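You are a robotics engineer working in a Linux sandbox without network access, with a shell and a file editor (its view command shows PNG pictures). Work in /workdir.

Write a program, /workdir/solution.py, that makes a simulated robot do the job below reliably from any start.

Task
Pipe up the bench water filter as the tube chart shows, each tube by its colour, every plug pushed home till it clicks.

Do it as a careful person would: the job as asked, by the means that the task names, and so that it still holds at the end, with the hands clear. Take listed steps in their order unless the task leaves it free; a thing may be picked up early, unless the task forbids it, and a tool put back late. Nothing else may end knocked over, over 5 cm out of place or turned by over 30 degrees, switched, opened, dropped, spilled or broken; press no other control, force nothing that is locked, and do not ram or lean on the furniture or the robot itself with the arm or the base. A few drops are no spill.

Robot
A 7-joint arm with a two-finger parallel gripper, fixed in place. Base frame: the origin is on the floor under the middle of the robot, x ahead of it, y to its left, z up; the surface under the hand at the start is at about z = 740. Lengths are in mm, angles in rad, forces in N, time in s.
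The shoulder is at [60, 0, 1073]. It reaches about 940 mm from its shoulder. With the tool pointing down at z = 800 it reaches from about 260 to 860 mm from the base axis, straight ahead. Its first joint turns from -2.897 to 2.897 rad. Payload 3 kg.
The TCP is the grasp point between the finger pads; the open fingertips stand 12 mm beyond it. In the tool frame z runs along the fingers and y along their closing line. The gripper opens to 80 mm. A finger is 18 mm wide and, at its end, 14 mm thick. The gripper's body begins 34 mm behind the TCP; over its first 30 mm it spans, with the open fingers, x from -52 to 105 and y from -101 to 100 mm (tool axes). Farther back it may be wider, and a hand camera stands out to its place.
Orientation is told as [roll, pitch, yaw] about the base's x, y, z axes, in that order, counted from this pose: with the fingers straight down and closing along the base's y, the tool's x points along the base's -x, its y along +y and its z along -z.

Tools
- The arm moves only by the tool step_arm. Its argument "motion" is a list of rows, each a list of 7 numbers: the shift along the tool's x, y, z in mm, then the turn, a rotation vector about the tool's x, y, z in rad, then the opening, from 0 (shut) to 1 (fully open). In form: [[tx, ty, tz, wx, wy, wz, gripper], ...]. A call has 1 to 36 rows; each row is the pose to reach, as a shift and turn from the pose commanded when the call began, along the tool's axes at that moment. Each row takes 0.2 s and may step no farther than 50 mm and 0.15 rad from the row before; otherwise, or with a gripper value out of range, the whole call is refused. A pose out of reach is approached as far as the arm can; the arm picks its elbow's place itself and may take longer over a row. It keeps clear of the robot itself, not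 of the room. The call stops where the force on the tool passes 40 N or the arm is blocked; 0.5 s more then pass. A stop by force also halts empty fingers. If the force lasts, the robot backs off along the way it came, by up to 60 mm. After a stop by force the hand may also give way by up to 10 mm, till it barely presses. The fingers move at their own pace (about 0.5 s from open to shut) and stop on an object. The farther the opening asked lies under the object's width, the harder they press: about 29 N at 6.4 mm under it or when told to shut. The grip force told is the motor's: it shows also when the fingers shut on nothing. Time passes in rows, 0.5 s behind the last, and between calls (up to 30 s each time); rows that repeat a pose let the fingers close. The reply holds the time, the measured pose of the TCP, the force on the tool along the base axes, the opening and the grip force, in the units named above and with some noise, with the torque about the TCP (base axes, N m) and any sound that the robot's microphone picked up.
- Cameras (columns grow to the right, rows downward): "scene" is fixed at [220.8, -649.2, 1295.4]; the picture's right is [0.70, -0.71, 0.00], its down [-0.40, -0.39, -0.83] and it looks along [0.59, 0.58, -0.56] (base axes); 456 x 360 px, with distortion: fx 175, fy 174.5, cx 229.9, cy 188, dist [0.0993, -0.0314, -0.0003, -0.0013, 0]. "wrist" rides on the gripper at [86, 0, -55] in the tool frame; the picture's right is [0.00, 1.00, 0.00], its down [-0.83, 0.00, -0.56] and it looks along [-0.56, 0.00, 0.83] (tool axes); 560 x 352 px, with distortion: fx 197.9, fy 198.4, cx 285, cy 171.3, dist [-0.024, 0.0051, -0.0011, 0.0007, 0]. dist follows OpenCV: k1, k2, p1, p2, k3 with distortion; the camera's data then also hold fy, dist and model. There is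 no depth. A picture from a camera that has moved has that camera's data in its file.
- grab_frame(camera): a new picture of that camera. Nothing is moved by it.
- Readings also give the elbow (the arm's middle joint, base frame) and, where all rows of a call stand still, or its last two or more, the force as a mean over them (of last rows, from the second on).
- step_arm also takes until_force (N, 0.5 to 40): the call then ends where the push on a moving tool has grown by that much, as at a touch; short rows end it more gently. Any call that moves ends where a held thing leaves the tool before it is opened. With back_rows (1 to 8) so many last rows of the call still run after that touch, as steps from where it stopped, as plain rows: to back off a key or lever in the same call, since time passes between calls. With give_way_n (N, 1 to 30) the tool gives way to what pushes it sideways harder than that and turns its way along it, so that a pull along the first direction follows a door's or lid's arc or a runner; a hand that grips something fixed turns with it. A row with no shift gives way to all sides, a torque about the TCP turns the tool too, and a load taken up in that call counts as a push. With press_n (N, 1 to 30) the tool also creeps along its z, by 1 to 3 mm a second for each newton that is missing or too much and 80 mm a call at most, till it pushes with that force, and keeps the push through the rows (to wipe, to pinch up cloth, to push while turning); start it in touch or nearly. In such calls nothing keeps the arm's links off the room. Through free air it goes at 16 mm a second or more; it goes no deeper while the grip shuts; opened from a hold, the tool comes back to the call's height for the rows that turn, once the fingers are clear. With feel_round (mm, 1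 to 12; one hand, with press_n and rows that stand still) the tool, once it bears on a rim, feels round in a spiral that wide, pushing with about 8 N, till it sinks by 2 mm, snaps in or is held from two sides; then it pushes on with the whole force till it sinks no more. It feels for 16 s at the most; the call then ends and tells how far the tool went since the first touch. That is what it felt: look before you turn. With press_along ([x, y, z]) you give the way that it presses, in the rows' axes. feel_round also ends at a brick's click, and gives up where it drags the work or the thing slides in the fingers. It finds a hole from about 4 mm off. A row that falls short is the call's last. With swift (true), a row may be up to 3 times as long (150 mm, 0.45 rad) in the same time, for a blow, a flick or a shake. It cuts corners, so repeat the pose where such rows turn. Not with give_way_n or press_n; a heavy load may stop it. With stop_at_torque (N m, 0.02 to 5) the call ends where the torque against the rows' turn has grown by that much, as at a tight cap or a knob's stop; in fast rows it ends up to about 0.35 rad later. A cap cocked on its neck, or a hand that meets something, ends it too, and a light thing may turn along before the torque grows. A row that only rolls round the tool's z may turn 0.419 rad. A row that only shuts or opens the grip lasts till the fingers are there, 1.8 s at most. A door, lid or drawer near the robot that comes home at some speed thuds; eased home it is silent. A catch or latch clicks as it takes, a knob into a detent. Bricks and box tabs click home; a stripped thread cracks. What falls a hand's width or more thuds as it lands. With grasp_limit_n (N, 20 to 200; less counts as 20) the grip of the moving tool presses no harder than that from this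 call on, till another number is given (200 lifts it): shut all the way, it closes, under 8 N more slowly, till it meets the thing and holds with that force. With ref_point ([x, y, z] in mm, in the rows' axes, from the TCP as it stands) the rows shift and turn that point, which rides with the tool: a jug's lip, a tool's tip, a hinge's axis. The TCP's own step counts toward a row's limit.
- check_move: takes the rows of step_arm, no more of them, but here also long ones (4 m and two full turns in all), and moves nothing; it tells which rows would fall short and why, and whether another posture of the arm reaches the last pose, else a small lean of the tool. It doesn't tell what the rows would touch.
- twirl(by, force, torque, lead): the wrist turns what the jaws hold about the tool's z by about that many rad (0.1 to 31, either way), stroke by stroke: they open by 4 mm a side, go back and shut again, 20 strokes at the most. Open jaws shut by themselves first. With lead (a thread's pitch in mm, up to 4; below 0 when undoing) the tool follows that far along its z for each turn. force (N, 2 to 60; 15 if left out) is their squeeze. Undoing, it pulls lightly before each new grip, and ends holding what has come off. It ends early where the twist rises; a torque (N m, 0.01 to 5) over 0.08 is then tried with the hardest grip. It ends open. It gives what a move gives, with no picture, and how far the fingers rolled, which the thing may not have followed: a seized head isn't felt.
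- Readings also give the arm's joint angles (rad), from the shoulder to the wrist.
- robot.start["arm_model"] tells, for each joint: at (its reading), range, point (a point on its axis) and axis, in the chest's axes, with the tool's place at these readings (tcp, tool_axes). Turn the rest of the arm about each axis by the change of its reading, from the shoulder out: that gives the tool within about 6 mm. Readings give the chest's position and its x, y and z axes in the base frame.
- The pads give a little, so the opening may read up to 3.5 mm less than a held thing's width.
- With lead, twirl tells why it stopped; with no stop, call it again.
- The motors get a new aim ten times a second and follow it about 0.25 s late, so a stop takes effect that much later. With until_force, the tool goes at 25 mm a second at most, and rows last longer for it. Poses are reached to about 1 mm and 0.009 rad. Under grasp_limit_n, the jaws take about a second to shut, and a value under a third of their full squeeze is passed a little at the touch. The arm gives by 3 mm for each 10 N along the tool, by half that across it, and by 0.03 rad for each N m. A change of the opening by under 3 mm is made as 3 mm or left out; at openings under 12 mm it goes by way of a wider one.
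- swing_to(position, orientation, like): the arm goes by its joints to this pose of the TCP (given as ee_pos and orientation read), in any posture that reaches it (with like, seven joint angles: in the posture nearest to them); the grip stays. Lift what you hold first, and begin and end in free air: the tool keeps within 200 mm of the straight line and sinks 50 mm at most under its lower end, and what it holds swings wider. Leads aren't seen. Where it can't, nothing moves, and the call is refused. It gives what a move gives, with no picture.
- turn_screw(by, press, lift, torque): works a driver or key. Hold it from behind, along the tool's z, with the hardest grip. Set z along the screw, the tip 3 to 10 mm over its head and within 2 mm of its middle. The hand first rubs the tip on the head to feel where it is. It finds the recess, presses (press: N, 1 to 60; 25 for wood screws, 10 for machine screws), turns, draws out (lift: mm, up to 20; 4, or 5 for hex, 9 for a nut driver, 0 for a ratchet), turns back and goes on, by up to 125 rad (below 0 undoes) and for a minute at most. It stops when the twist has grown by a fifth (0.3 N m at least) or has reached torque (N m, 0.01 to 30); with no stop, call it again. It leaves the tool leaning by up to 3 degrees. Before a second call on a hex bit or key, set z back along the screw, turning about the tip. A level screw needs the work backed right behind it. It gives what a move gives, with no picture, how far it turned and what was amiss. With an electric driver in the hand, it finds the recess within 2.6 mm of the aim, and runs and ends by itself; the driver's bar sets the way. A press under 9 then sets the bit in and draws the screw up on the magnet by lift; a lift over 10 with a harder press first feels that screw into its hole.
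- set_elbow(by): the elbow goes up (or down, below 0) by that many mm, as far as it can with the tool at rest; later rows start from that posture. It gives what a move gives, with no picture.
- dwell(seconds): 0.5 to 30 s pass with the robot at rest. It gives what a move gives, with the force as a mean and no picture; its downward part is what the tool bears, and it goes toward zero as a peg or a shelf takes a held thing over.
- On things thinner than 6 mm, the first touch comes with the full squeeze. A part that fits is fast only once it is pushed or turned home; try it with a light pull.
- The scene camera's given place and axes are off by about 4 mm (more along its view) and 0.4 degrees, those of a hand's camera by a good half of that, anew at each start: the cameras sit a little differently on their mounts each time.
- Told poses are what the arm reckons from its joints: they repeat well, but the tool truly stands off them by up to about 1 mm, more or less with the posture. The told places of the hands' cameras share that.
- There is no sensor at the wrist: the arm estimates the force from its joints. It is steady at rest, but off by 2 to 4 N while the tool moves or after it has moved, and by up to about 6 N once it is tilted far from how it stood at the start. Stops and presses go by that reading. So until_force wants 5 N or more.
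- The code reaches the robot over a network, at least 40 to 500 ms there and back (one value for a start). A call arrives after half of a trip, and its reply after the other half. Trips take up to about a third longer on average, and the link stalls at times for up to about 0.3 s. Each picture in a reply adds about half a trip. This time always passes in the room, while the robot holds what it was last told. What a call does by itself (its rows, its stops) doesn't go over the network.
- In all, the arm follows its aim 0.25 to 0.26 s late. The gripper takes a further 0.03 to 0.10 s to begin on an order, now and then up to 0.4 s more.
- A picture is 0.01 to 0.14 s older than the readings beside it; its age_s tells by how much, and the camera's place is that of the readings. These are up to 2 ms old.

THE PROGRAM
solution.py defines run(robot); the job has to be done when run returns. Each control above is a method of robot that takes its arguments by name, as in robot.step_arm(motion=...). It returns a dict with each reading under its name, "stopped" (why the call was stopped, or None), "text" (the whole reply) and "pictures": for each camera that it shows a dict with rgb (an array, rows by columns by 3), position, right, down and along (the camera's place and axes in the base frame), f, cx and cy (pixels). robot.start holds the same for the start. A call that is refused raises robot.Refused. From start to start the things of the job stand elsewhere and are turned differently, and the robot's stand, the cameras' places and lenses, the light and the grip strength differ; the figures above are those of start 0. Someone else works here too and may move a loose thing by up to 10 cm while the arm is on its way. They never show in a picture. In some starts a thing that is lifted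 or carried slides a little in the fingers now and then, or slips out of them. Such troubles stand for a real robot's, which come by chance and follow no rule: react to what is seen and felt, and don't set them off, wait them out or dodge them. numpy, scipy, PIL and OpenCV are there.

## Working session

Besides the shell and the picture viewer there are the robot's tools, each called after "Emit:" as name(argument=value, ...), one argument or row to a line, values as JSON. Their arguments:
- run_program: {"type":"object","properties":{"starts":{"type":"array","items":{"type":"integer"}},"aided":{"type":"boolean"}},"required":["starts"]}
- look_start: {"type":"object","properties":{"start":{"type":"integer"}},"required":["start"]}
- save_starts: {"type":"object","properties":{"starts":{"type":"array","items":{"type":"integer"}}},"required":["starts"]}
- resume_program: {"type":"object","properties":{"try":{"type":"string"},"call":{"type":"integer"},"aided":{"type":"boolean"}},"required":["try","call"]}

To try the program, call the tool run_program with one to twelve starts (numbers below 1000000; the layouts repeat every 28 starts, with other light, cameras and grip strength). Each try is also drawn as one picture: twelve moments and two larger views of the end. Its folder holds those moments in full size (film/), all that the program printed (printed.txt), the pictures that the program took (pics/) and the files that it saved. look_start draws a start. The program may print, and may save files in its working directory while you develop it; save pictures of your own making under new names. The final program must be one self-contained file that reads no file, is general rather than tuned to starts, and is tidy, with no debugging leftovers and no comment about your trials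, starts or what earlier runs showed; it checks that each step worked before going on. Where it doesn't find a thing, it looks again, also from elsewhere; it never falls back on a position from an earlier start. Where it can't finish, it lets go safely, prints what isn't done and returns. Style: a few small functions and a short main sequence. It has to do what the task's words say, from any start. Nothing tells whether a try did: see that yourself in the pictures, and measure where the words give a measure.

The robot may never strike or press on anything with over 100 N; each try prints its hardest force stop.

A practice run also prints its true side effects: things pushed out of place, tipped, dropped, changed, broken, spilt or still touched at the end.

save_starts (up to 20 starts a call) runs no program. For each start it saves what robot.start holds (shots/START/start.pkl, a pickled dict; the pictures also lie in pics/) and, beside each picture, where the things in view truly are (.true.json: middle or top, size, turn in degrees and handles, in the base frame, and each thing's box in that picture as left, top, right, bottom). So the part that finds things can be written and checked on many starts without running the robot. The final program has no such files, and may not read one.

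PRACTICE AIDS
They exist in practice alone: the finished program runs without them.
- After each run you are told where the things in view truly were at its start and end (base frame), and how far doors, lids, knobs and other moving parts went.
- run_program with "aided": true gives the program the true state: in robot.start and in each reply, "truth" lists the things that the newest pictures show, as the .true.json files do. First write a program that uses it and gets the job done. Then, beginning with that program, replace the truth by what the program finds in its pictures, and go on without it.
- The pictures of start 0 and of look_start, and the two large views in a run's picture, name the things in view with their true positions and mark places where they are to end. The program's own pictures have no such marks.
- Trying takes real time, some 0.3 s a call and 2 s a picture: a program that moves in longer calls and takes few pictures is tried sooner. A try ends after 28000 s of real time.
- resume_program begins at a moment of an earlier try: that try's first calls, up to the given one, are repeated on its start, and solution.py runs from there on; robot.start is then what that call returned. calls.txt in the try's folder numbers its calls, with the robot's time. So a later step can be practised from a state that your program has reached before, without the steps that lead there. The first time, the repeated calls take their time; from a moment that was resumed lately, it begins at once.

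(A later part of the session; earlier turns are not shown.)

Emit:
run_program(
  starts=[5012,5041,5098,5127,5156,5185,5214,5243,5272,5301,5330,5359],
  aided=false,
)

```text
start 5012: the program ran to its end; ended at 512 s after 259 calls; force stops 0; side effects: none; picture: runs/046_start5012/film.png
truly, at the start (base frame, mm): red tube middle [405.0, 173.0, 746.0]; red tube plug middle [486.0, 243.0, 748.0], turned -80.0 degrees; red tube plug middle [508.0, 144.0, 749.0], turned -75.0 degrees; yellow tube middle [485.0, 123.0, 744.0]; yellow tube plug middle [579.0, 179.0, 748.0], turned -89.0 degrees; yellow tube plug middle [580.0, 69.0, 748.0], turned -89.0 degrees; green tube middle [415.0, -6.0, 744.0]; green tube plug middle [523.0, 16.0, 748.0], turned -109.0 degrees; green tube plug middle [487.0, -89.0, 748.0], turned -109.0 degrees; blue tube middle [419.0, -336.0, 744.0]; blue tube plug middle [491.0, -253.0, 748.0], turned -71.0 degrees; blue tube plug middle [526.0, -358.0, 748.0], turned -71.0 degrees
truly, at the end (base frame, mm): red tube middle [532.0, 63.0, 772.0]; red tube plug middle [621.0, 150.0, 780.0], turned -90.0 degrees; red tube plug middle [621.0, -23.0, 780.0], turned -91.0 degrees; yellow tube middle [531.0, 5.0, 770.0]; yellow tube plug middle [621.0, 87.0, 780.0], turned -90.0 degrees; yellow tube plug middle [621.0, -77.0, 780.0], turned -91.0 degrees; green tube middle [532.0, -50.0, 767.0]; green tube plug middle [621.0, 33.0, 780.0], turned -89.0 degrees; green tube plug middle [621.0, -133.0, 780.0], turned -90.0 degrees; blue tube middle [526.0, -218.0, 769.0]; blue tube plug middle [621.0, -187.0, 780.0], turned -91.0 degrees; blue tube plug middle [621.0, -250.0, 780.0], turned -90.0 degrees
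All eight plugs have clicked home.

start 5041: the program ran to its end; ended at 599 s after 267 calls; force stops 0; side effects: none; picture: runs/046_start5041/film.png
truly, at the start (base frame, mm): red tube middle [342.0, 339.0, 744.0]; red tube plug middle [321.0, 446.0, 748.0], turned -19.0 degrees; red tube plug middle [425.0, 410.0, 748.0], turned -19.0 degrees; yellow tube middle [503.0, 296.0, 744.0]; yellow tube plug middle [511.0, 409.0, 748.0], turned -36.0 degrees; yellow tube plug middle [615.0, 329.0, 748.0], turned -46.0 degrees; green tube middle [510.0, 265.0, 746.0]; green tube plug middle [584.0, 333.0, 748.0], turned -76.0 degrees; green tube plug middle [605.0, 279.0, 748.0], turned -50.0 degrees; blue tube middle [647.0, 160.0, 744.0]; blue tube plug middle [724.0, 237.0, 748.0], turned -75.0 degrees; blue tube plug middle [752.0, 131.0, 748.0], turned -75.0 degrees
truly, at the end (base frame, mm): red tube middle [438.0, 457.0, 772.0]; red tube plug middle [439.0, 581.0, 780.0], turned -45.0 degrees; red tube plug middle [561.0, 458.0, 780.0], turned -45.0 degrees; yellow tube middle [478.0, 415.0, 769.0]; yellow tube plug middle [484.0, 536.0, 780.0], turned -45.0 degrees; yellow tube plug middle [599.0, 420.0, 780.0], turned -46.0 degrees; green tube middle [517.0, 376.0, 767.0]; green tube plug middle [522.0, 498.0, 780.0], turned -44.0 degrees; green tube plug middle [639.0, 381.0, 780.0], turned -45.0 degrees; blue tube middle [632.0, 253.0, 769.0]; blue tube plug middle [677.0, 342.0, 780.0], turned -45.0 degrees; blue tube plug middle [722.0, 298.0, 780.0], turned -45.0 degrees
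All eight plugs have clicked home.

start 5098: the program ran to its end; ended at 552 s after 270 calls; force stops 0; side effects: none; picture: runs/046_start5098/film.png
truly, at the start (base frame, mm): red tube middle [295.0, 273.0, 746.0]; red tube plug middle [316.0, 378.0, 748.0], turned -41.0 degrees; red tube plug middle [392.0, 314.0, 749.0], turned -36.0 degrees; yellow tube middle [367.0, 303.0, 744.0]; yellow tube plug middle [424.0, 396.0, 748.0], turned -61.0 degrees; yellow tube plug middle [477.0, 300.0, 748.0], turned -61.0 degrees; green tube middle [492.0, 120.0, 744.0]; green tube plug middle [495.0, 230.0, 748.0], turned -32.0 degrees; green tube plug middle [589.0, 173.0, 748.0], turned -31.0 degrees; blue tube middle [623.0, 27.0, 744.0]; blue tube plug middle [648.0, 133.0, 748.0], turned -43.0 degrees; blue tube plug middle [728.0, 58.0, 748.0], turned -43.0 degrees
truly, at the end (base frame, mm): red tube middle [402.0, 350.0, 772.0]; red tube plug middle [404.0, 474.0, 780.0], turned -45.0 degrees; red tube plug middle [526.0, 352.0, 780.0], turned -46.0 degrees; yellow tube middle [443.0, 308.0, 769.0]; yellow tube plug middle [448.0, 430.0, 780.0], turned -44.0 degrees; yellow tube plug middle [564.0, 314.0, 780.0], turned -45.0 degrees; green tube middle [482.0, 270.0, 767.0]; green tube plug middle [487.0, 392.0, 780.0], turned -44.0 degrees; green tube plug middle [604.0, 274.0, 780.0], turned -45.0 degrees; blue tube middle [597.0, 147.0, 769.0]; blue tube plug middle [642.0, 236.0, 780.0], turned -45.0 degrees; blue tube plug middle [687.0, 192.0, 780.0], turned -45.0 degrees
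All eight plugs have clicked home.

start 5127: the program ran to its end; ended at 528 s after 246 calls; force stops 0; side effects: none; picture: runs/046_start5127/film.png
truly, at the start (base frame, mm): red tube middle [305.0, 414.0, 745.0]; red tube plug middle [359.0, 513.0, 748.0], turned -58.0 degrees; red tube plug middle [416.0, 405.0, 749.0], turned -65.0 degrees; yellow tube middle [427.0, 378.0, 744.0]; yellow tube plug middle [420.0, 487.0, 748.0], turned -27.0 degrees; yellow tube plug middle [519.0, 438.0, 748.0], turned -27.0 degrees; green tube middle [541.0, 253.0, 744.0]; green tube plug middle [554.0, 362.0, 748.0], turned -37.0 degrees; green tube plug middle [642.0, 296.0, 748.0], turned -37.0 degrees; blue tube middle [613.0, 135.0, 744.0]; blue tube plug middle [662.0, 233.0, 748.0], turned -56.0 degrees; blue tube plug middle [723.0, 141.0, 748.0], turned -56.0 degrees
truly, at the end (base frame, mm): red tube middle [438.0, 456.0, 772.0]; red tube plug middle [439.0, 580.0, 780.0], turned -45.0 degrees; red tube plug middle [561.0, 458.0, 780.0], turned -45.0 degrees; yellow tube middle [478.0, 414.0, 770.0]; yellow tube plug middle [484.0, 536.0, 780.0], turned -44.0 degrees; yellow tube plug middle [600.0, 420.0, 780.0], turned -45.0 degrees; green tube middle [517.0, 376.0, 767.0]; green tube plug middle [522.0, 498.0, 780.0], turned -45.0 degrees; green tube plug middle [639.0, 380.0, 780.0], turned -46.0 degrees; blue tube middle [632.0, 253.0, 769.0]; blue tube plug middle [677.0, 342.0, 780.0], turned -45.0 degrees; blue tube plug middle [722.0, 298.0, 780.0], turned -45.0 degrees
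All eight plugs have clicked home.

start 5156: the program ran to its end; ended at 506 s after 254 calls; force stops 0; side effects: none; picture: runs/046_start5156/film.png
truly, at the start (base frame, mm): red tube middle [260.0, 319.0, 744.0]; red tube plug middle [308.0, 417.0, 748.0], turned -56.0 degrees; red tube plug middle [369.0, 325.0, 748.0], turned -56.0 degrees; yellow tube middle [507.0, 139.0, 746.0]; yellow tube plug middle [492.0, 238.0, 748.0], turned -24.0 degrees; yellow tube plug middle [568.0, 223.0, 748.0], turned -6.0 degrees; green tube middle [510.0, 116.0, 744.0]; green tube plug middle [545.0, 225.0, 748.0], turned -46.0 degrees; green tube plug middle [616.0, 133.0, 748.0], turned -49.0 degrees; blue tube middle [606.0, -10.0, 744.0]; blue tube plug middle [628.0, 97.0, 748.0], turned -42.0 degrees; blue tube plug middle [710.0, 24.0, 748.0], turned -42.0 degrees
truly, at the end (base frame, mm): red tube middle [438.0, 315.0, 772.0]; red tube plug middle [439.0, 439.0, 780.0], turned -45.0 degrees; red tube plug middle [561.0, 317.0, 780.0], turned -45.0 degrees; yellow tube middle [478.0, 273.0, 770.0]; yellow tube plug middle [484.0, 395.0, 780.0], turned -45.0 degrees; yellow tube plug middle [600.0, 279.0, 780.0], turned -45.0 degrees; green tube middle [517.0, 235.0, 767.0]; green tube plug middle [522.0, 356.0, 780.0], turned -45.0 degrees; green tube plug middle [639.0, 239.0, 780.0], turned -46.0 degrees; blue tube middle [632.0, 112.0, 770.0]; blue tube plug middle [677.0, 201.0, 780.0], turned -46.0 degrees; blue tube plug middle [722.0, 156.0, 780.0], turned -45.0 degrees
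All eight plugs have clicked home.

start 5185: the program ran to its end; ended at 622 s after 296 calls; force stops 0; side effects: none; picture: runs/046_start5185/film.png
truly, at the start (base frame, mm): red tube middle [152.0, 485.0, 744.0]; red tube plug middle [222.0, 569.0, 748.0], turned -70.0 degrees; red tube plug middle [259.0, 466.0, 748.0], turned -70.0 degrees; yellow tube middle [305.0, 265.0, 744.0]; yellow tube plug middle [317.0, 374.0, 748.0], turned -36.0 degrees; yellow tube plug middle [406.0, 309.0, 748.0], turned -36.0 degrees; green tube middle [386.0, 128.0, 744.0]; green tube plug middle [393.0, 238.0, 748.0], turned -34.0 degrees; green tube plug middle [484.0, 176.0, 748.0], turned -34.0 degrees; blue tube middle [651.0, 120.0, 747.0]; blue tube plug middle [754.0, 87.0, 748.0], turned -78.0 degrees; tube chart middle [626.0, 612.0, 903.0], turned -43.0 degrees
truly, at the end (base frame, mm): red tube middle [332.0, 350.0, 772.0]; red tube plug middle [333.0, 474.0, 780.0], turned -44.0 degrees; red tube plug middle [455.0, 352.0, 780.0], turned -45.0 degrees; yellow tube middle [372.0, 308.0, 769.0]; yellow tube plug middle [378.0, 430.0, 780.0], turned -44.0 degrees; yellow tube plug middle [493.0, 314.0, 780.0], turned -45.0 degrees; green tube middle [411.0, 270.0, 767.0]; green tube plug middle [416.0, 392.0, 780.0], turned -45.0 degrees; green tube plug middle [533.0, 274.0, 780.0], turned -45.0 degrees; blue tube middle [527.0, 146.0, 773.0]; blue tube plug middle [571.0, 236.0, 780.0], turned -45.0 degrees; blue tube plug middle [616.0, 192.0, 780.0], turned -45.0 degrees
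All eight plugs have clicked home.

start 5214: the program ran to its end; ended at 708 s after 316 calls; force stops 0; side effects: none; picture: runs/046_start5214/film.png
truly, at the start (base frame, mm): red tube middle [191.0, 491.0, 744.0]; red tube plug middle [274.0, 562.0, 748.0], turned -80.0 degrees; red tube plug middle [293.0, 453.0, 748.0], turned -80.0 degrees; yellow tube middle [328.0, 381.0, 744.0]; yellow tube plug middle [347.0, 489.0, 748.0], turned -40.0 degrees; yellow tube plug middle [431.0, 417.0, 748.0], turned -40.0 degrees; green tube middle [418.0, 283.0, 744.0]; green tube plug middle [460.0, 384.0, 748.0], turned -53.0 degrees; green tube plug middle [527.0, 296.0, 748.0], turned -52.0 degrees; blue tube middle [451.0, 117.0, 742.0]; blue tube plug middle [496.0, 217.0, 748.0], turned -55.0 degrees; blue tube plug middle [560.0, 127.0, 748.0], turned -55.0 degrees
truly, at the end (base frame, mm): red tube middle [402.0, 421.0, 771.0]; red tube plug middle [404.0, 545.0, 780.0], turned -45.0 degrees; red tube plug middle [526.0, 423.0, 780.0], turned -45.0 degrees; yellow tube middle [443.0, 380.0, 769.0]; yellow tube plug middle [448.0, 500.0, 780.0], turned -44.0 degrees; yellow tube plug middle [564.0, 385.0, 780.0], turned -46.0 degrees; green tube middle [482.0, 341.0, 767.0]; green tube plug middle [486.0, 462.0, 780.0], turned -44.0 degrees; green tube plug middle [604.0, 345.0, 780.0], turned -45.0 degrees; blue tube middle [597.0, 218.0, 768.0]; blue tube plug middle [642.0, 307.0, 780.0], turned -45.0 degrees; blue tube plug middle [687.0, 262.0, 780.0], turned -45.0 degrees
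All eight plugs have clicked home.

start 5243: the program ran to its end; ended at 613 s after 294 calls; force stops 0; side effects: none; picture: runs/046_start5243/film.png
truly, at the start (base frame, mm): red tube middle [167.0, 404.0, 744.0]; red tube plug middle [221.0, 499.0, 748.0], turned -60.0 degrees; red tube plug middle [276.0, 403.0, 748.0], turned -60.0 degrees; yellow tube middle [363.0, 230.0, 748.0]; yellow tube plug middle [437.0, 314.0, 748.0], turned -72.0 degrees; yellow tube plug middle [472.0, 194.0, 748.0], turned -79.0 degrees; green tube middle [349.0, 227.0, 744.0]; green tube plug middle [386.0, 330.0, 748.0], turned -49.0 degrees; green tube plug middle [457.0, 246.0, 748.0], turned -50.0 degrees; blue tube middle [595.0, 34.0, 744.0]; blue tube plug middle [594.0, 143.0, 748.0], turned -30.0 degrees; blue tube plug middle [690.0, 88.0, 748.0], turned -30.0 degrees
truly, at the end (base frame, mm): red tube middle [367.0, 386.0, 772.0]; red tube plug middle [368.0, 510.0, 780.0], turned -45.0 degrees; red tube plug middle [491.0, 388.0, 780.0], turned -45.0 degrees; yellow tube middle [407.0, 344.0, 770.0]; yellow tube plug middle [413.0, 465.0, 780.0], turned -44.0 degrees; yellow tube plug middle [529.0, 349.0, 780.0], turned -45.0 degrees; green tube middle [446.0, 306.0, 767.0]; green tube plug middle [451.0, 427.0, 780.0], turned -45.0 degrees; green tube plug middle [568.0, 310.0, 780.0], turned -46.0 degrees; blue tube middle [561.0, 182.0, 770.0]; blue tube plug middle [607.0, 272.0, 780.0], turned -45.0 degrees; blue tube plug middle [650.0, 226.0, 780.0], turned -45.0 degrees
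All eight plugs have clicked home.

start 5272: the program ran to its end; ended at 601 s after 305 calls; force stops 0; side effects: none; picture: runs/046_start5272/film.png
truly, at the start (base frame, mm): red tube middle [156.0, 310.0, 744.0]; red tube plug middle [191.0, 414.0, 748.0], turned -50.0 degrees; red tube plug middle [268.0, 323.0, 748.0], turned -55.0 degrees; yellow tube middle [210.0, 392.0, 744.0]; yellow tube plug middle [278.0, 478.0, 748.0], turned -69.0 degrees; yellow tube plug middle [318.0, 376.0, 748.0], turned -68.0 degrees; green tube middle [372.0, 212.0, 746.0]; green tube plug middle [391.0, 317.0, 748.0], turned -42.0 degrees; green tube plug middle [475.0, 254.0, 748.0], turned -39.0 degrees; blue tube middle [435.0, 186.0, 744.0]; blue tube plug middle [472.0, 289.0, 748.0], turned -50.0 degrees; blue tube plug middle [543.0, 205.0, 748.0], turned -50.0 degrees
truly, at the end (base frame, mm): red tube middle [297.0, 385.0, 772.0]; red tube plug middle [298.0, 510.0, 780.0], turned -44.0 degrees; red tube plug middle [420.0, 388.0, 780.0], turned -45.0 degrees; yellow tube middle [337.0, 344.0, 769.0]; yellow tube plug middle [342.0, 465.0, 780.0], turned -44.0 degrees; yellow tube plug middle [458.0, 349.0, 780.0], turned -46.0 degrees; green tube middle [376.0, 305.0, 767.0]; green tube plug middle [380.0, 427.0, 780.0], turned -44.0 degrees; green tube plug middle [498.0, 310.0, 780.0], turned -45.0 degrees; blue tube middle [491.0, 183.0, 769.0]; blue tube plug middle [536.0, 272.0, 780.0], turned -45.0 degrees; blue tube plug middle [581.0, 227.0, 780.0], turned -45.0 degrees
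All eight plugs have clicked home.

start 5301: the program ran to its end; ended at 555 s after 276 calls; force stops 0; side effects: none; picture: runs/046_start5301/film.png
truly, at the start (base frame, mm): red tube middle [260.0, 360.0, 746.0]; red tube plug middle [362.0, 381.0, 749.0], turned -48.0 degrees; yellow tube middle [341.0, 317.0, 744.0]; yellow tube plug middle [437.0, 368.0, 748.0], turned -32.0 degrees; green tube middle [397.0, 207.0, 744.0]; green tube plug middle [464.0, 294.0, 748.0], turned -68.0 degrees; green tube plug middle [506.0, 192.0, 748.0], turned -67.0 degrees; blue tube middle [632.0, 34.0, 744.0]; blue tube plug middle [588.0, 134.0, 748.0], turned -7.0 degrees; blue tube plug middle [698.0, 121.0, 748.0], turned -7.0 degrees
truly, at the end (base frame, mm): red tube middle [367.0, 386.0, 772.0]; red tube plug middle [368.0, 510.0, 780.0], turned -45.0 degrees; red tube plug middle [491.0, 388.0, 780.0], turned -45.0 degrees; yellow tube middle [407.0, 344.0, 770.0]; yellow tube plug middle [413.0, 465.0, 780.0], turned -45.0 degrees; yellow tube plug middle [529.0, 349.0, 780.0], turned -45.0 degrees; green tube middle [447.0, 305.0, 768.0]; green tube plug middle [451.0, 427.0, 780.0], turned -44.0 degrees; green tube plug middle [568.0, 310.0, 780.0], turned -45.0 degrees; blue tube middle [562.0, 182.0, 770.0]; blue tube plug middle [607.0, 272.0, 780.0], turned -45.0 degrees; blue tube plug middle [651.0, 227.0, 780.0], turned -45.0 degrees
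Looking again: the plug has slid in the fingers
All eight plugs have clicked home.

start 5330: the program ran to its end; ended at 573 s after 284 calls; force stops 0; side effects: none; picture: runs/046_start5330/film.png
truly, at the start (base frame, mm): red tube middle [270.0, 370.0, 746.0]; red tube plug middle [333.0, 452.0, 748.0], turned -68.0 degrees; red tube plug middle [371.0, 382.0, 748.0], turned -52.0 degrees; yellow tube middle [339.0, 347.0, 744.0]; yellow tube plug middle [394.0, 443.0, 748.0], turned -61.0 degrees; yellow tube plug middle [450.0, 346.0, 748.0], turned -60.0 degrees; green tube middle [422.0, 178.0, 744.0]; green tube plug middle [474.0, 275.0, 748.0], turned -58.0 degrees; green tube plug middle [532.0, 181.0, 748.0], turned -58.0 degrees; blue tube middle [571.0, 115.0, 744.0]; blue tube plug middle [617.0, 215.0, 748.0], turned -55.0 degrees; blue tube plug middle [680.0, 125.0, 748.0], turned -55.0 degrees
truly, at the end (base frame, mm): red tube middle [367.0, 386.0, 772.0]; red tube plug middle [368.0, 510.0, 780.0], turned -45.0 degrees; red tube plug middle [491.0, 388.0, 780.0], turned -45.0 degrees; yellow tube middle [407.0, 344.0, 770.0]; yellow tube plug middle [413.0, 465.0, 780.0], turned -45.0 degrees; yellow tube plug middle [529.0, 349.0, 780.0], turned -46.0 degrees; green tube middle [447.0, 305.0, 768.0]; green tube plug middle [451.0, 427.0, 780.0], turned -44.0 degrees; green tube plug middle [568.0, 310.0, 780.0], turned -45.0 degrees; blue tube middle [562.0, 183.0, 769.0]; blue tube plug middle [607.0, 272.0, 780.0], turned -45.0 degrees; blue tube plug middle [651.0, 227.0, 780.0], turned -45.0 degrees
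All eight plugs have clicked home.

start 5359: the program ran to its end; ended at 536 s after 253 calls; force stops 0; side effects: none; picture: runs/046_start5359/film.png
truly, at the start (base frame, mm): red tube middle [261.0, 373.0, 744.0]; red tube plug middle [348.0, 438.0, 748.0], turned -83.0 degrees; red tube plug middle [361.0, 329.0, 748.0], turned -83.0 degrees; yellow tube middle [512.0, 94.0, 744.0]; yellow tube plug middle [522.0, 204.0, 748.0], turned -36.0 degrees; yellow tube plug middle [611.0, 139.0, 748.0], turned -36.0 degrees; green tube middle [546.0, 49.0, 746.0]; green tube plug middle [557.0, 157.0, 748.0], turned -35.0 degrees; green tube plug middle [640.0, 100.0, 748.0], turned -31.0 degrees; blue tube middle [645.0, -117.0, 744.0]; blue tube plug middle [634.0, -8.0, 748.0], turned -24.0 degrees; blue tube plug middle [735.0, -53.0, 748.0], turned -24.0 degrees
truly, at the end (base frame, mm): red tube middle [438.0, 244.0, 772.0]; red tube plug middle [439.0, 368.0, 780.0], turned -45.0 degrees; red tube plug middle [561.0, 246.0, 780.0], turned -45.0 degrees; yellow tube middle [478.0, 202.0, 770.0]; yellow tube plug middle [484.0, 324.0, 780.0], turned -45.0 degrees; yellow tube plug middle [599.0, 208.0, 780.0], turned -46.0 degrees; green tube middle [517.0, 164.0, 767.0]; green tube plug middle [522.0, 286.0, 780.0], turned -45.0 degrees; green tube plug middle [639.0, 168.0, 780.0], turned -45.0 degrees; blue tube middle [632.0, 41.0, 770.0]; blue tube plug middle [677.0, 130.0, 780.0], turned -45.0 degrees; blue tube plug middle [722.0, 85.0, 780.0], turned -44.0 degrees
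All eight plugs have clicked home.
```

```bash
cd /workdir && wc -l solution.py && ls runs | tail -15 && grep -n -i -E "open\(|imwrite|pickle|truth|start [0-9]|trial|debug" solution.py | head; sed -n 1,60p solution.py
```

```text
950 solution.py
045_start1058
045_start1088
045_start124
046_start5012
046_start5041
046_start5098
046_start5127
046_start5156
046_start5185
046_start5214
046_start5243
046_start5272
046_start5301
046_start5330
046_start5359
"""Pipe up the bench water filter as its tube chart shows.

The wrist camera finds the filter and reads the chart. Then the robot looks at the table, does one step and looks
again: it either pushes a plug home till it clicks, or lays aside a tube that is in the way.

Lengths are in mm, angles in rad, forces in N. Places are given in the filter's frame: the origin is on the table under
the middle of the row of ports, x points into the ports, y to the left and z up.
"""
import copy
from collections import Counter
from contextlib import suppress

import cv2
import numpy as np
from scipy.ndimage import median_filter
from scipy.optimize import least_squares
from scipy.spatial.transform import Rotation

# Seeing: the shapes of the filter, the plugs and the tubes, and how they are found in pictures.

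UP = np.array([0.0, 0.0, 1.0])
TABLE_Z, TABLE_EDGE_X = 740.0, -260.0
PORT_Y = np.array([200.0, 137, 83, 27, -27, -83, -137, -200])
PORT_Z = 40.0
PLUG_RADIUS = 8.0
PLUG_BODY = [(-7, 5.7), (0, 8.2), (23, 8.2)]  # (place along the plug, radius)
PLUG_TUBE = [(-41, 3.2), (-7, 3.2)]
PLUG_SHOULDER, PLUG_TIP = 23.0, 39.0
TUBE_STEP, TUBE_STEPS, MIDDLE, TUBE_SPAN = 8.0, 38, 19, 125.0
HUES = {"red": (1.08, 0.03), "yellow": (0.15, 1.2), "green": (-0.9, 0.5), "blue": (-0.58, -0.76)}  # logs of R/G and G/B
HAND_ROW = 222  # the hand hides the wrist picture from this row down


def ramp(value, low, high):
    return np.clip((value - low) / (high - low), 0, 1)


def points(x, y, z):
    return np.stack(np.broadcast_arrays(x, y, z), -1).astype(float)


def wrapped(angle, period=2 * np.pi):
    return (angle + period / 2) % period - period / 2


def turn_about_z(angle):
    return Rotation.from_euler("z", angle).as_matrix()


def chroma_of(rgb):
    return -np.diff(np.log(rgb.astype(np.float32) + 6), axis=2)


def colour_maps(rgb):
    """How fully each pixel shows each tube colour, from 0 to 1, whatever the light."""
    chroma = chroma_of(rgb)
    plain = np.linalg.norm(chroma - (0.08, 0.22), axis=2) < 0.2
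    chroma -= np.median(chroma[plain], axis=0)
    maps = {}
    for colour, (p, q) in HUES.items():
```

View /workdir/runs/046_start5301/film.png

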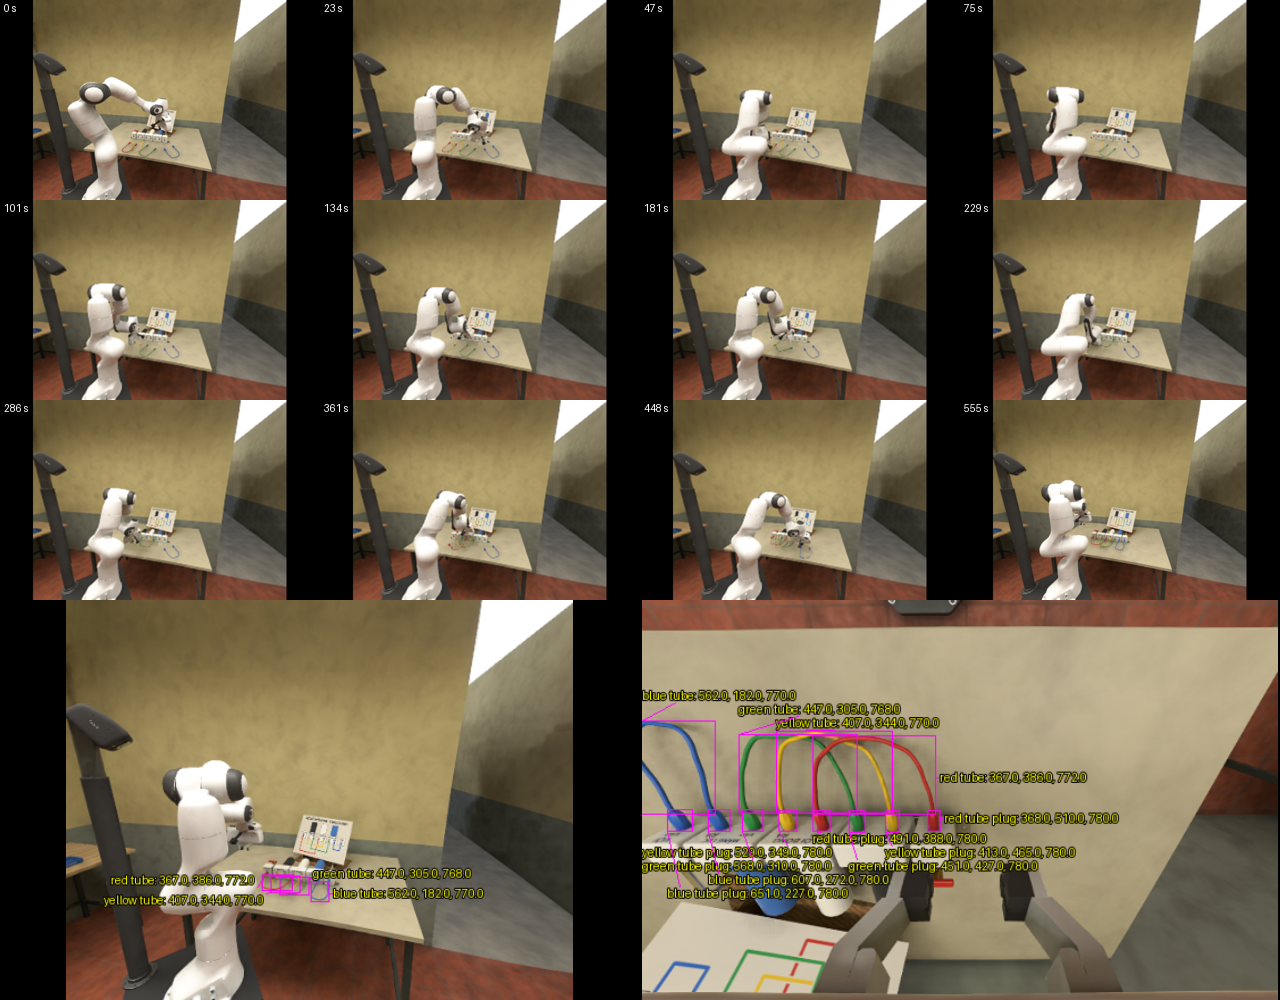

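Emit:
run_program(
  starts=[5388,5417,5446,5475,5504,5533,5562,5591],
)

```text
start 5388: the program ran to its end; ended at 644 s after 273 calls; force stops 0; side effects: none; picture: runs/047_start5388/film.png
truly, at the start (base frame, mm): red tube middle [259.0, 407.0, 744.0]; red tube plug middle [320.0, 497.0, 748.0], turned -64.0 degrees; red tube plug middle [368.0, 398.0, 748.0], turned -64.0 degrees; yellow tube middle [467.0, 150.0, 746.0]; yellow tube plug middle [493.0, 252.0, 748.0], turned -46.0 degrees; yellow tube plug middle [563.0, 193.0, 748.0], turned -36.0 degrees; green tube middle [520.0, 91.0, 744.0]; green tube plug middle [525.0, 202.0, 748.0], turned -32.0 degrees; green tube plug middle [616.0, 141.0, 748.0], turned -32.0 degrees; blue tube middle [762.0, -15.0, 744.0]; blue tube plug middle [729.0, 89.0, 748.0], turned -13.0 degrees; blue tube plug middle [836.0, 65.0, 748.0], turned -12.0 degrees
truly, at the end (base frame, mm): red tube middle [438.0, 315.0, 772.0]; red tube plug middle [439.0, 439.0, 780.0], turned -45.0 degrees; red tube plug middle [561.0, 317.0, 780.0], turned -45.0 degrees; yellow tube middle [478.0, 273.0, 770.0]; yellow tube plug middle [484.0, 394.0, 780.0], turned -45.0 degrees; yellow tube plug middle [599.0, 279.0, 780.0], turned -45.0 degrees; green tube middle [517.0, 235.0, 767.0]; green tube plug middle [522.0, 356.0, 780.0], turned -44.0 degrees; green tube plug middle [639.0, 239.0, 780.0], turned -46.0 degrees; blue tube middle [632.0, 112.0, 769.0]; blue tube plug middle [677.0, 201.0, 780.0], turned -45.0 degrees; blue tube plug middle [722.0, 156.0, 780.0], turned -45.0 degrees
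All eight plugs have clicked home.

start 5417: the program ran to its end; ended at 597 s after 288 calls; force stops 0; side effects: none; picture: runs/047_start5417/film.png
truly, at the start (base frame, mm): red tube middle [235.0, 519.0, 744.0]; red tube plug middle [281.0, 618.0, 748.0], turned -55.0 degrees; red tube plug middle [344.0, 528.0, 748.0], turned -55.0 degrees; yellow tube middle [363.0, 379.0, 744.0]; yellow tube plug middle [429.0, 467.0, 748.0], turned -68.0 degrees; yellow tube plug middle [471.0, 365.0, 748.0], turned -68.0 degrees; green tube middle [530.0, 191.0, 747.0]; green tube plug middle [470.0, 271.0, 748.0], turned 6.0 degrees; green tube plug middle [537.0, 293.0, 748.0], turned 26.0 degrees; blue tube middle [577.0, 107.0, 744.0]; blue tube plug middle [641.0, 186.0, 748.0], turned -71.0 degrees; blue tube plug middle [683.0, 111.0, 748.0], turned -59.0 degrees
truly, at the end (base frame, mm): red tube middle [402.0, 421.0, 772.0]; red tube plug middle [404.0, 545.0, 780.0], turned -45.0 degrees; red tube plug middle [526.0, 423.0, 780.0], turned -45.0 degrees; yellow tube middle [443.0, 379.0, 770.0]; yellow tube plug middle [448.0, 500.0, 780.0], turned -45.0 degrees; yellow tube plug middle [564.0, 385.0, 780.0], turned -46.0 degrees; green tube middle [482.0, 340.0, 767.0]; green tube plug middle [487.0, 462.0, 780.0], turned -44.0 degrees; green tube plug middle [604.0, 345.0, 780.0], turned -45.0 degrees; blue tube middle [597.0, 218.0, 769.0]; blue tube plug middle [642.0, 307.0, 780.0], turned -45.0 degrees; blue tube plug middle [687.0, 262.0, 780.0], turned -45.0 degrees
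Looking again: something lies under the fingers
All eight plugs have clicked home.

start 5446: the program ran to its end; ended at 532 s after 267 calls; force stops 0; side effects: none; picture: runs/047_start5446/film.png
truly, at the start (base frame, mm): red tube middle [342.0, 195.0, 744.0]; red tube plug middle [311.0, 300.0, 749.0], turned -14.0 degrees; red tube plug middle [418.0, 273.0, 748.0], turned -14.0 degrees; yellow tube middle [354.0, 335.0, 745.0]; yellow tube plug middle [403.0, 428.0, 748.0], turned -60.0 degrees; yellow tube plug middle [459.0, 333.0, 748.0], turned -59.0 degrees; green tube middle [507.0, 93.0, 744.0]; green tube plug middle [492.0, 201.0, 748.0], turned -23.0 degrees; green tube plug middle [594.0, 159.0, 748.0], turned -23.0 degrees; blue tube middle [642.0, 33.0, 744.0]; blue tube plug middle [687.0, 133.0, 748.0], turned -55.0 degrees; blue tube plug middle [751.0, 43.0, 748.0], turned -54.0 degrees
truly, at the end (base frame, mm): red tube middle [438.0, 315.0, 773.0]; red tube plug middle [439.0, 439.0, 780.0], turned -45.0 degrees; red tube plug middle [561.0, 317.0, 780.0], turned -45.0 degrees; yellow tube middle [480.0, 276.0, 771.0]; yellow tube plug middle [484.0, 394.0, 780.0], turned -44.0 degrees; yellow tube plug middle [599.0, 279.0, 780.0], turned -46.0 degrees; green tube middle [517.0, 235.0, 766.0]; green tube plug middle [522.0, 356.0, 780.0], turned -45.0 degrees; green tube plug middle [639.0, 239.0, 780.0], turned -46.0 degrees; blue tube middle [632.0, 112.0, 769.0]; blue tube plug middle [677.0, 201.0, 780.0], turned -45.0 degrees; blue tube plug middle [722.0, 156.0, 780.0], turned -45.0 degrees
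Looking again: the plug slipped out or its tube is caught
All eight plugs have clicked home.

start 5475: the program ran to its end; ended at 627 s after 311 calls; force stops 0; side effects: none; picture: runs/047_start5475/film.png
truly, at the start (base frame, mm): red tube middle [255.0, 423.0, 744.0]; red tube plug middle [324.0, 508.0, 748.0], turned -69.0 degrees; red tube plug middle [363.0, 405.0, 748.0], turned -69.0 degrees; yellow tube middle [384.0, 217.0, 744.0]; yellow tube plug middle [401.0, 326.0, 748.0], turned -39.0 degrees; yellow tube plug middle [486.0, 256.0, 748.0], turned -39.0 degrees; green tube middle [536.0, 138.0, 744.0]; green tube plug middle [558.0, 245.0, 748.0], turned -42.0 degrees; green tube plug middle [640.0, 172.0, 748.0], turned -42.0 degrees; blue tube middle [471.0, 62.0, 745.0]; blue tube plug middle [540.0, 150.0, 749.0], turned -68.0 degrees; blue tube plug middle [579.0, 42.0, 748.0], turned -69.0 degrees
truly, at the end (base frame, mm): red tube middle [438.0, 315.0, 772.0]; red tube plug middle [439.0, 439.0, 780.0], turned -45.0 degrees; red tube plug middle [561.0, 317.0, 780.0], turned -45.0 degrees; yellow tube middle [478.0, 273.0, 769.0]; yellow tube plug middle [484.0, 394.0, 780.0], turned -44.0 degrees; yellow tube plug middle [599.0, 279.0, 780.0], turned -46.0 degrees; green tube middle [517.0, 235.0, 767.0]; green tube plug middle [522.0, 356.0, 780.0], turned -45.0 degrees; green tube plug middle [639.0, 239.0, 780.0], turned -45.0 degrees; blue tube middle [632.0, 112.0, 769.0]; blue tube plug middle [677.0, 201.0, 780.0], turned -45.0 degrees; blue tube plug middle [722.0, 156.0, 780.0], turned -45.0 degrees
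All eight plugs have clicked home.

start 5504: the program ran to its end; ended at 630 s after 321 calls; force stops 0; side effects: none; picture: runs/047_start5504/film.png
truly, at the start (base frame, mm): red tube middle [290.0, 342.0, 744.0]; red tube plug middle [312.0, 449.0, 748.0], turned -42.0 degrees; red tube plug middle [394.0, 375.0, 748.0], turned -42.0 degrees; yellow tube middle [541.0, 147.0, 746.0]; yellow tube plug middle [497.0, 244.0, 748.0], turned -7.0 degrees; yellow tube plug middle [597.0, 238.0, 748.0], turned -1.0 degrees; green tube middle [561.0, 130.0, 744.0]; green tube plug middle [565.0, 240.0, 748.0], turned -32.0 degrees; green tube plug middle [657.0, 180.0, 748.0], turned -32.0 degrees; blue tube middle [737.0, 18.0, 744.0]; blue tube plug middle [731.0, 127.0, 748.0], turned -27.0 degrees; blue tube plug middle [829.0, 77.0, 748.0], turned -27.0 degrees
truly, at the end (base frame, mm): red tube middle [473.0, 350.0, 773.0]; red tube plug middle [474.0, 475.0, 780.0], turned -45.0 degrees; red tube plug middle [597.0, 352.0, 780.0], turned -46.0 degrees; yellow tube middle [513.0, 308.0, 770.0]; yellow tube plug middle [519.0, 430.0, 780.0], turned -44.0 degrees; yellow tube plug middle [635.0, 314.0, 780.0], turned -45.0 degrees; green tube middle [553.0, 270.0, 768.0]; green tube plug middle [557.0, 392.0, 780.0], turned -45.0 degrees; green tube plug middle [674.0, 275.0, 780.0], turned -45.0 degrees; blue tube middle [668.0, 147.0, 768.0]; blue tube plug middle [713.0, 236.0, 780.0], turned -45.0 degrees; blue tube plug middle [757.0, 192.0, 780.0], turned -45.0 degrees
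Looking again: the plug slipped out or its tube is caught
Looking again: the plug slipped out or its tube is caught
All eight plugs have clicked home.

start 5533: the program ran to its end; ended at 641 s after 286 calls; force stops 0; side effects: none; picture: runs/047_start5533/film.png
truly, at the start (base frame, mm): red tube middle [285.0, 467.0, 744.0]; red tube plug middle [358.0, 548.0, 748.0], turned -72.0 degrees; red tube plug middle [392.0, 443.0, 748.0], turned -72.0 degrees; yellow tube middle [454.0, 224.0, 746.0]; yellow tube plug middle [500.0, 317.0, 748.0], turned -57.0 degrees; yellow tube plug middle [554.0, 252.0, 748.0], turned -44.0 degrees; green tube middle [455.0, 288.0, 744.0]; green tube plug middle [481.0, 393.0, 748.0], turned -45.0 degrees; green tube plug middle [562.0, 319.0, 748.0], turned -44.0 degrees; blue tube middle [676.0, 40.0, 744.0]; blue tube plug middle [665.0, 149.0, 748.0], turned -24.0 degrees; blue tube plug middle [765.0, 103.0, 748.0], turned -24.0 degrees
truly, at the end (base frame, mm): red tube middle [437.0, 386.0, 773.0]; red tube plug middle [439.0, 510.0, 780.0], turned -45.0 degrees; red tube plug middle [561.0, 388.0, 780.0], turned -46.0 degrees; yellow tube middle [478.0, 344.0, 770.0]; yellow tube plug middle [484.0, 465.0, 780.0], turned -44.0 degrees; yellow tube plug middle [599.0, 350.0, 780.0], turned -46.0 degrees; green tube middle [517.0, 305.0, 767.0]; green tube plug middle [522.0, 427.0, 780.0], turned -44.0 degrees; green tube plug middle [639.0, 310.0, 780.0], turned -46.0 degrees; blue tube middle [632.0, 183.0, 769.0]; blue tube plug middle [677.0, 272.0, 780.0], turned -45.0 degrees; blue tube plug middle [722.0, 227.0, 780.0], turned -45.0 degrees
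All eight plugs have clicked home.

start 5562: the program ran to its end; ended at 527 s after 277 calls; force stops 0; side effects: none; picture: runs/047_start5562/film.png
truly, at the start (base frame, mm): red tube middle [278.0, 336.0, 744.0]; red tube plug middle [294.0, 444.0, 748.0], turned -39.0 degrees; red tube plug middle [380.0, 375.0, 748.0], turned -39.0 degrees; yellow tube middle [305.0, 221.0, 745.0]; yellow tube plug middle [276.0, 330.0, 749.0], turned -15.0 degrees; yellow tube plug middle [399.0, 288.0, 748.0], turned -26.0 degrees; green tube middle [418.0, 148.0, 744.0]; green tube plug middle [436.0, 256.0, 748.0], turned -40.0 degrees; green tube plug middle [521.0, 186.0, 748.0], turned -40.0 degrees; blue tube middle [558.0, 2.0, 744.0]; blue tube plug middle [557.0, 112.0, 748.0], turned -30.0 degrees; blue tube plug middle [652.0, 57.0, 748.0], turned -30.0 degrees
truly, at the end (base frame, mm): red tube middle [332.0, 350.0, 772.0]; red tube plug middle [333.0, 474.0, 780.0], turned -45.0 degrees; red tube plug middle [455.0, 352.0, 780.0], turned -45.0 degrees; yellow tube middle [372.0, 309.0, 770.0]; yellow tube plug middle [378.0, 430.0, 780.0], turned -45.0 degrees; yellow tube plug middle [493.0, 314.0, 780.0], turned -45.0 degrees; green tube middle [411.0, 270.0, 768.0]; green tube plug middle [416.0, 392.0, 780.0], turned -45.0 degrees; green tube plug middle [533.0, 274.0, 780.0], turned -45.0 degrees; blue tube middle [526.0, 147.0, 769.0]; blue tube plug middle [571.0, 236.0, 780.0], turned -45.0 degrees; blue tube plug middle [616.0, 192.0, 780.0], turned -45.0 degrees
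All eight plugs have clicked home.

start 5591: the program ran to its end; ended at 591 s after 270 calls; force stops 0; side effects: none; picture: runs/047_start5591/film.png
truly, at the start (base frame, mm): red tube middle [293.0, 224.0, 743.0]; red tube plug middle [266.0, 330.0, 748.0], turned -16.0 degrees; red tube plug middle [373.0, 298.0, 748.0], turned -17.0 degrees; yellow tube middle [322.0, 362.0, 745.0]; yellow tube plug middle [385.0, 447.0, 748.0], turned -65.0 degrees; yellow tube plug middle [431.0, 347.0, 748.0], turned -65.0 degrees; green tube middle [477.0, 126.0, 744.0]; green tube plug middle [477.0, 235.0, 748.0], turned -31.0 degrees; green tube plug middle [572.0, 180.0, 748.0], turned -30.0 degrees; blue tube middle [563.0, 29.0, 744.0]; blue tube plug middle [604.0, 131.0, 748.0], turned -52.0 degrees; blue tube plug middle [671.0, 44.0, 748.0], turned -52.0 degrees
truly, at the end (base frame, mm): red tube middle [402.0, 350.0, 772.0]; red tube plug middle [404.0, 475.0, 780.0], turned -45.0 degrees; red tube plug middle [526.0, 352.0, 780.0], turned -45.0 degrees; yellow tube middle [442.0, 312.0, 770.0]; yellow tube plug middle [448.0, 430.0, 780.0], turned -45.0 degrees; yellow tube plug middle [564.0, 314.0, 780.0], turned -46.0 degrees; green tube middle [482.0, 270.0, 767.0]; green tube plug middle [486.0, 392.0, 780.0], turned -44.0 degrees; green tube plug middle [603.0, 274.0, 780.0], turned -46.0 degrees; blue tube middle [597.0, 147.0, 769.0]; blue tube plug middle [642.0, 236.0, 780.0], turned -45.0 degrees; blue tube plug middle [687.0, 192.0, 780.0], turned -45.0 degrees
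All eight plugs have clicked home.
```

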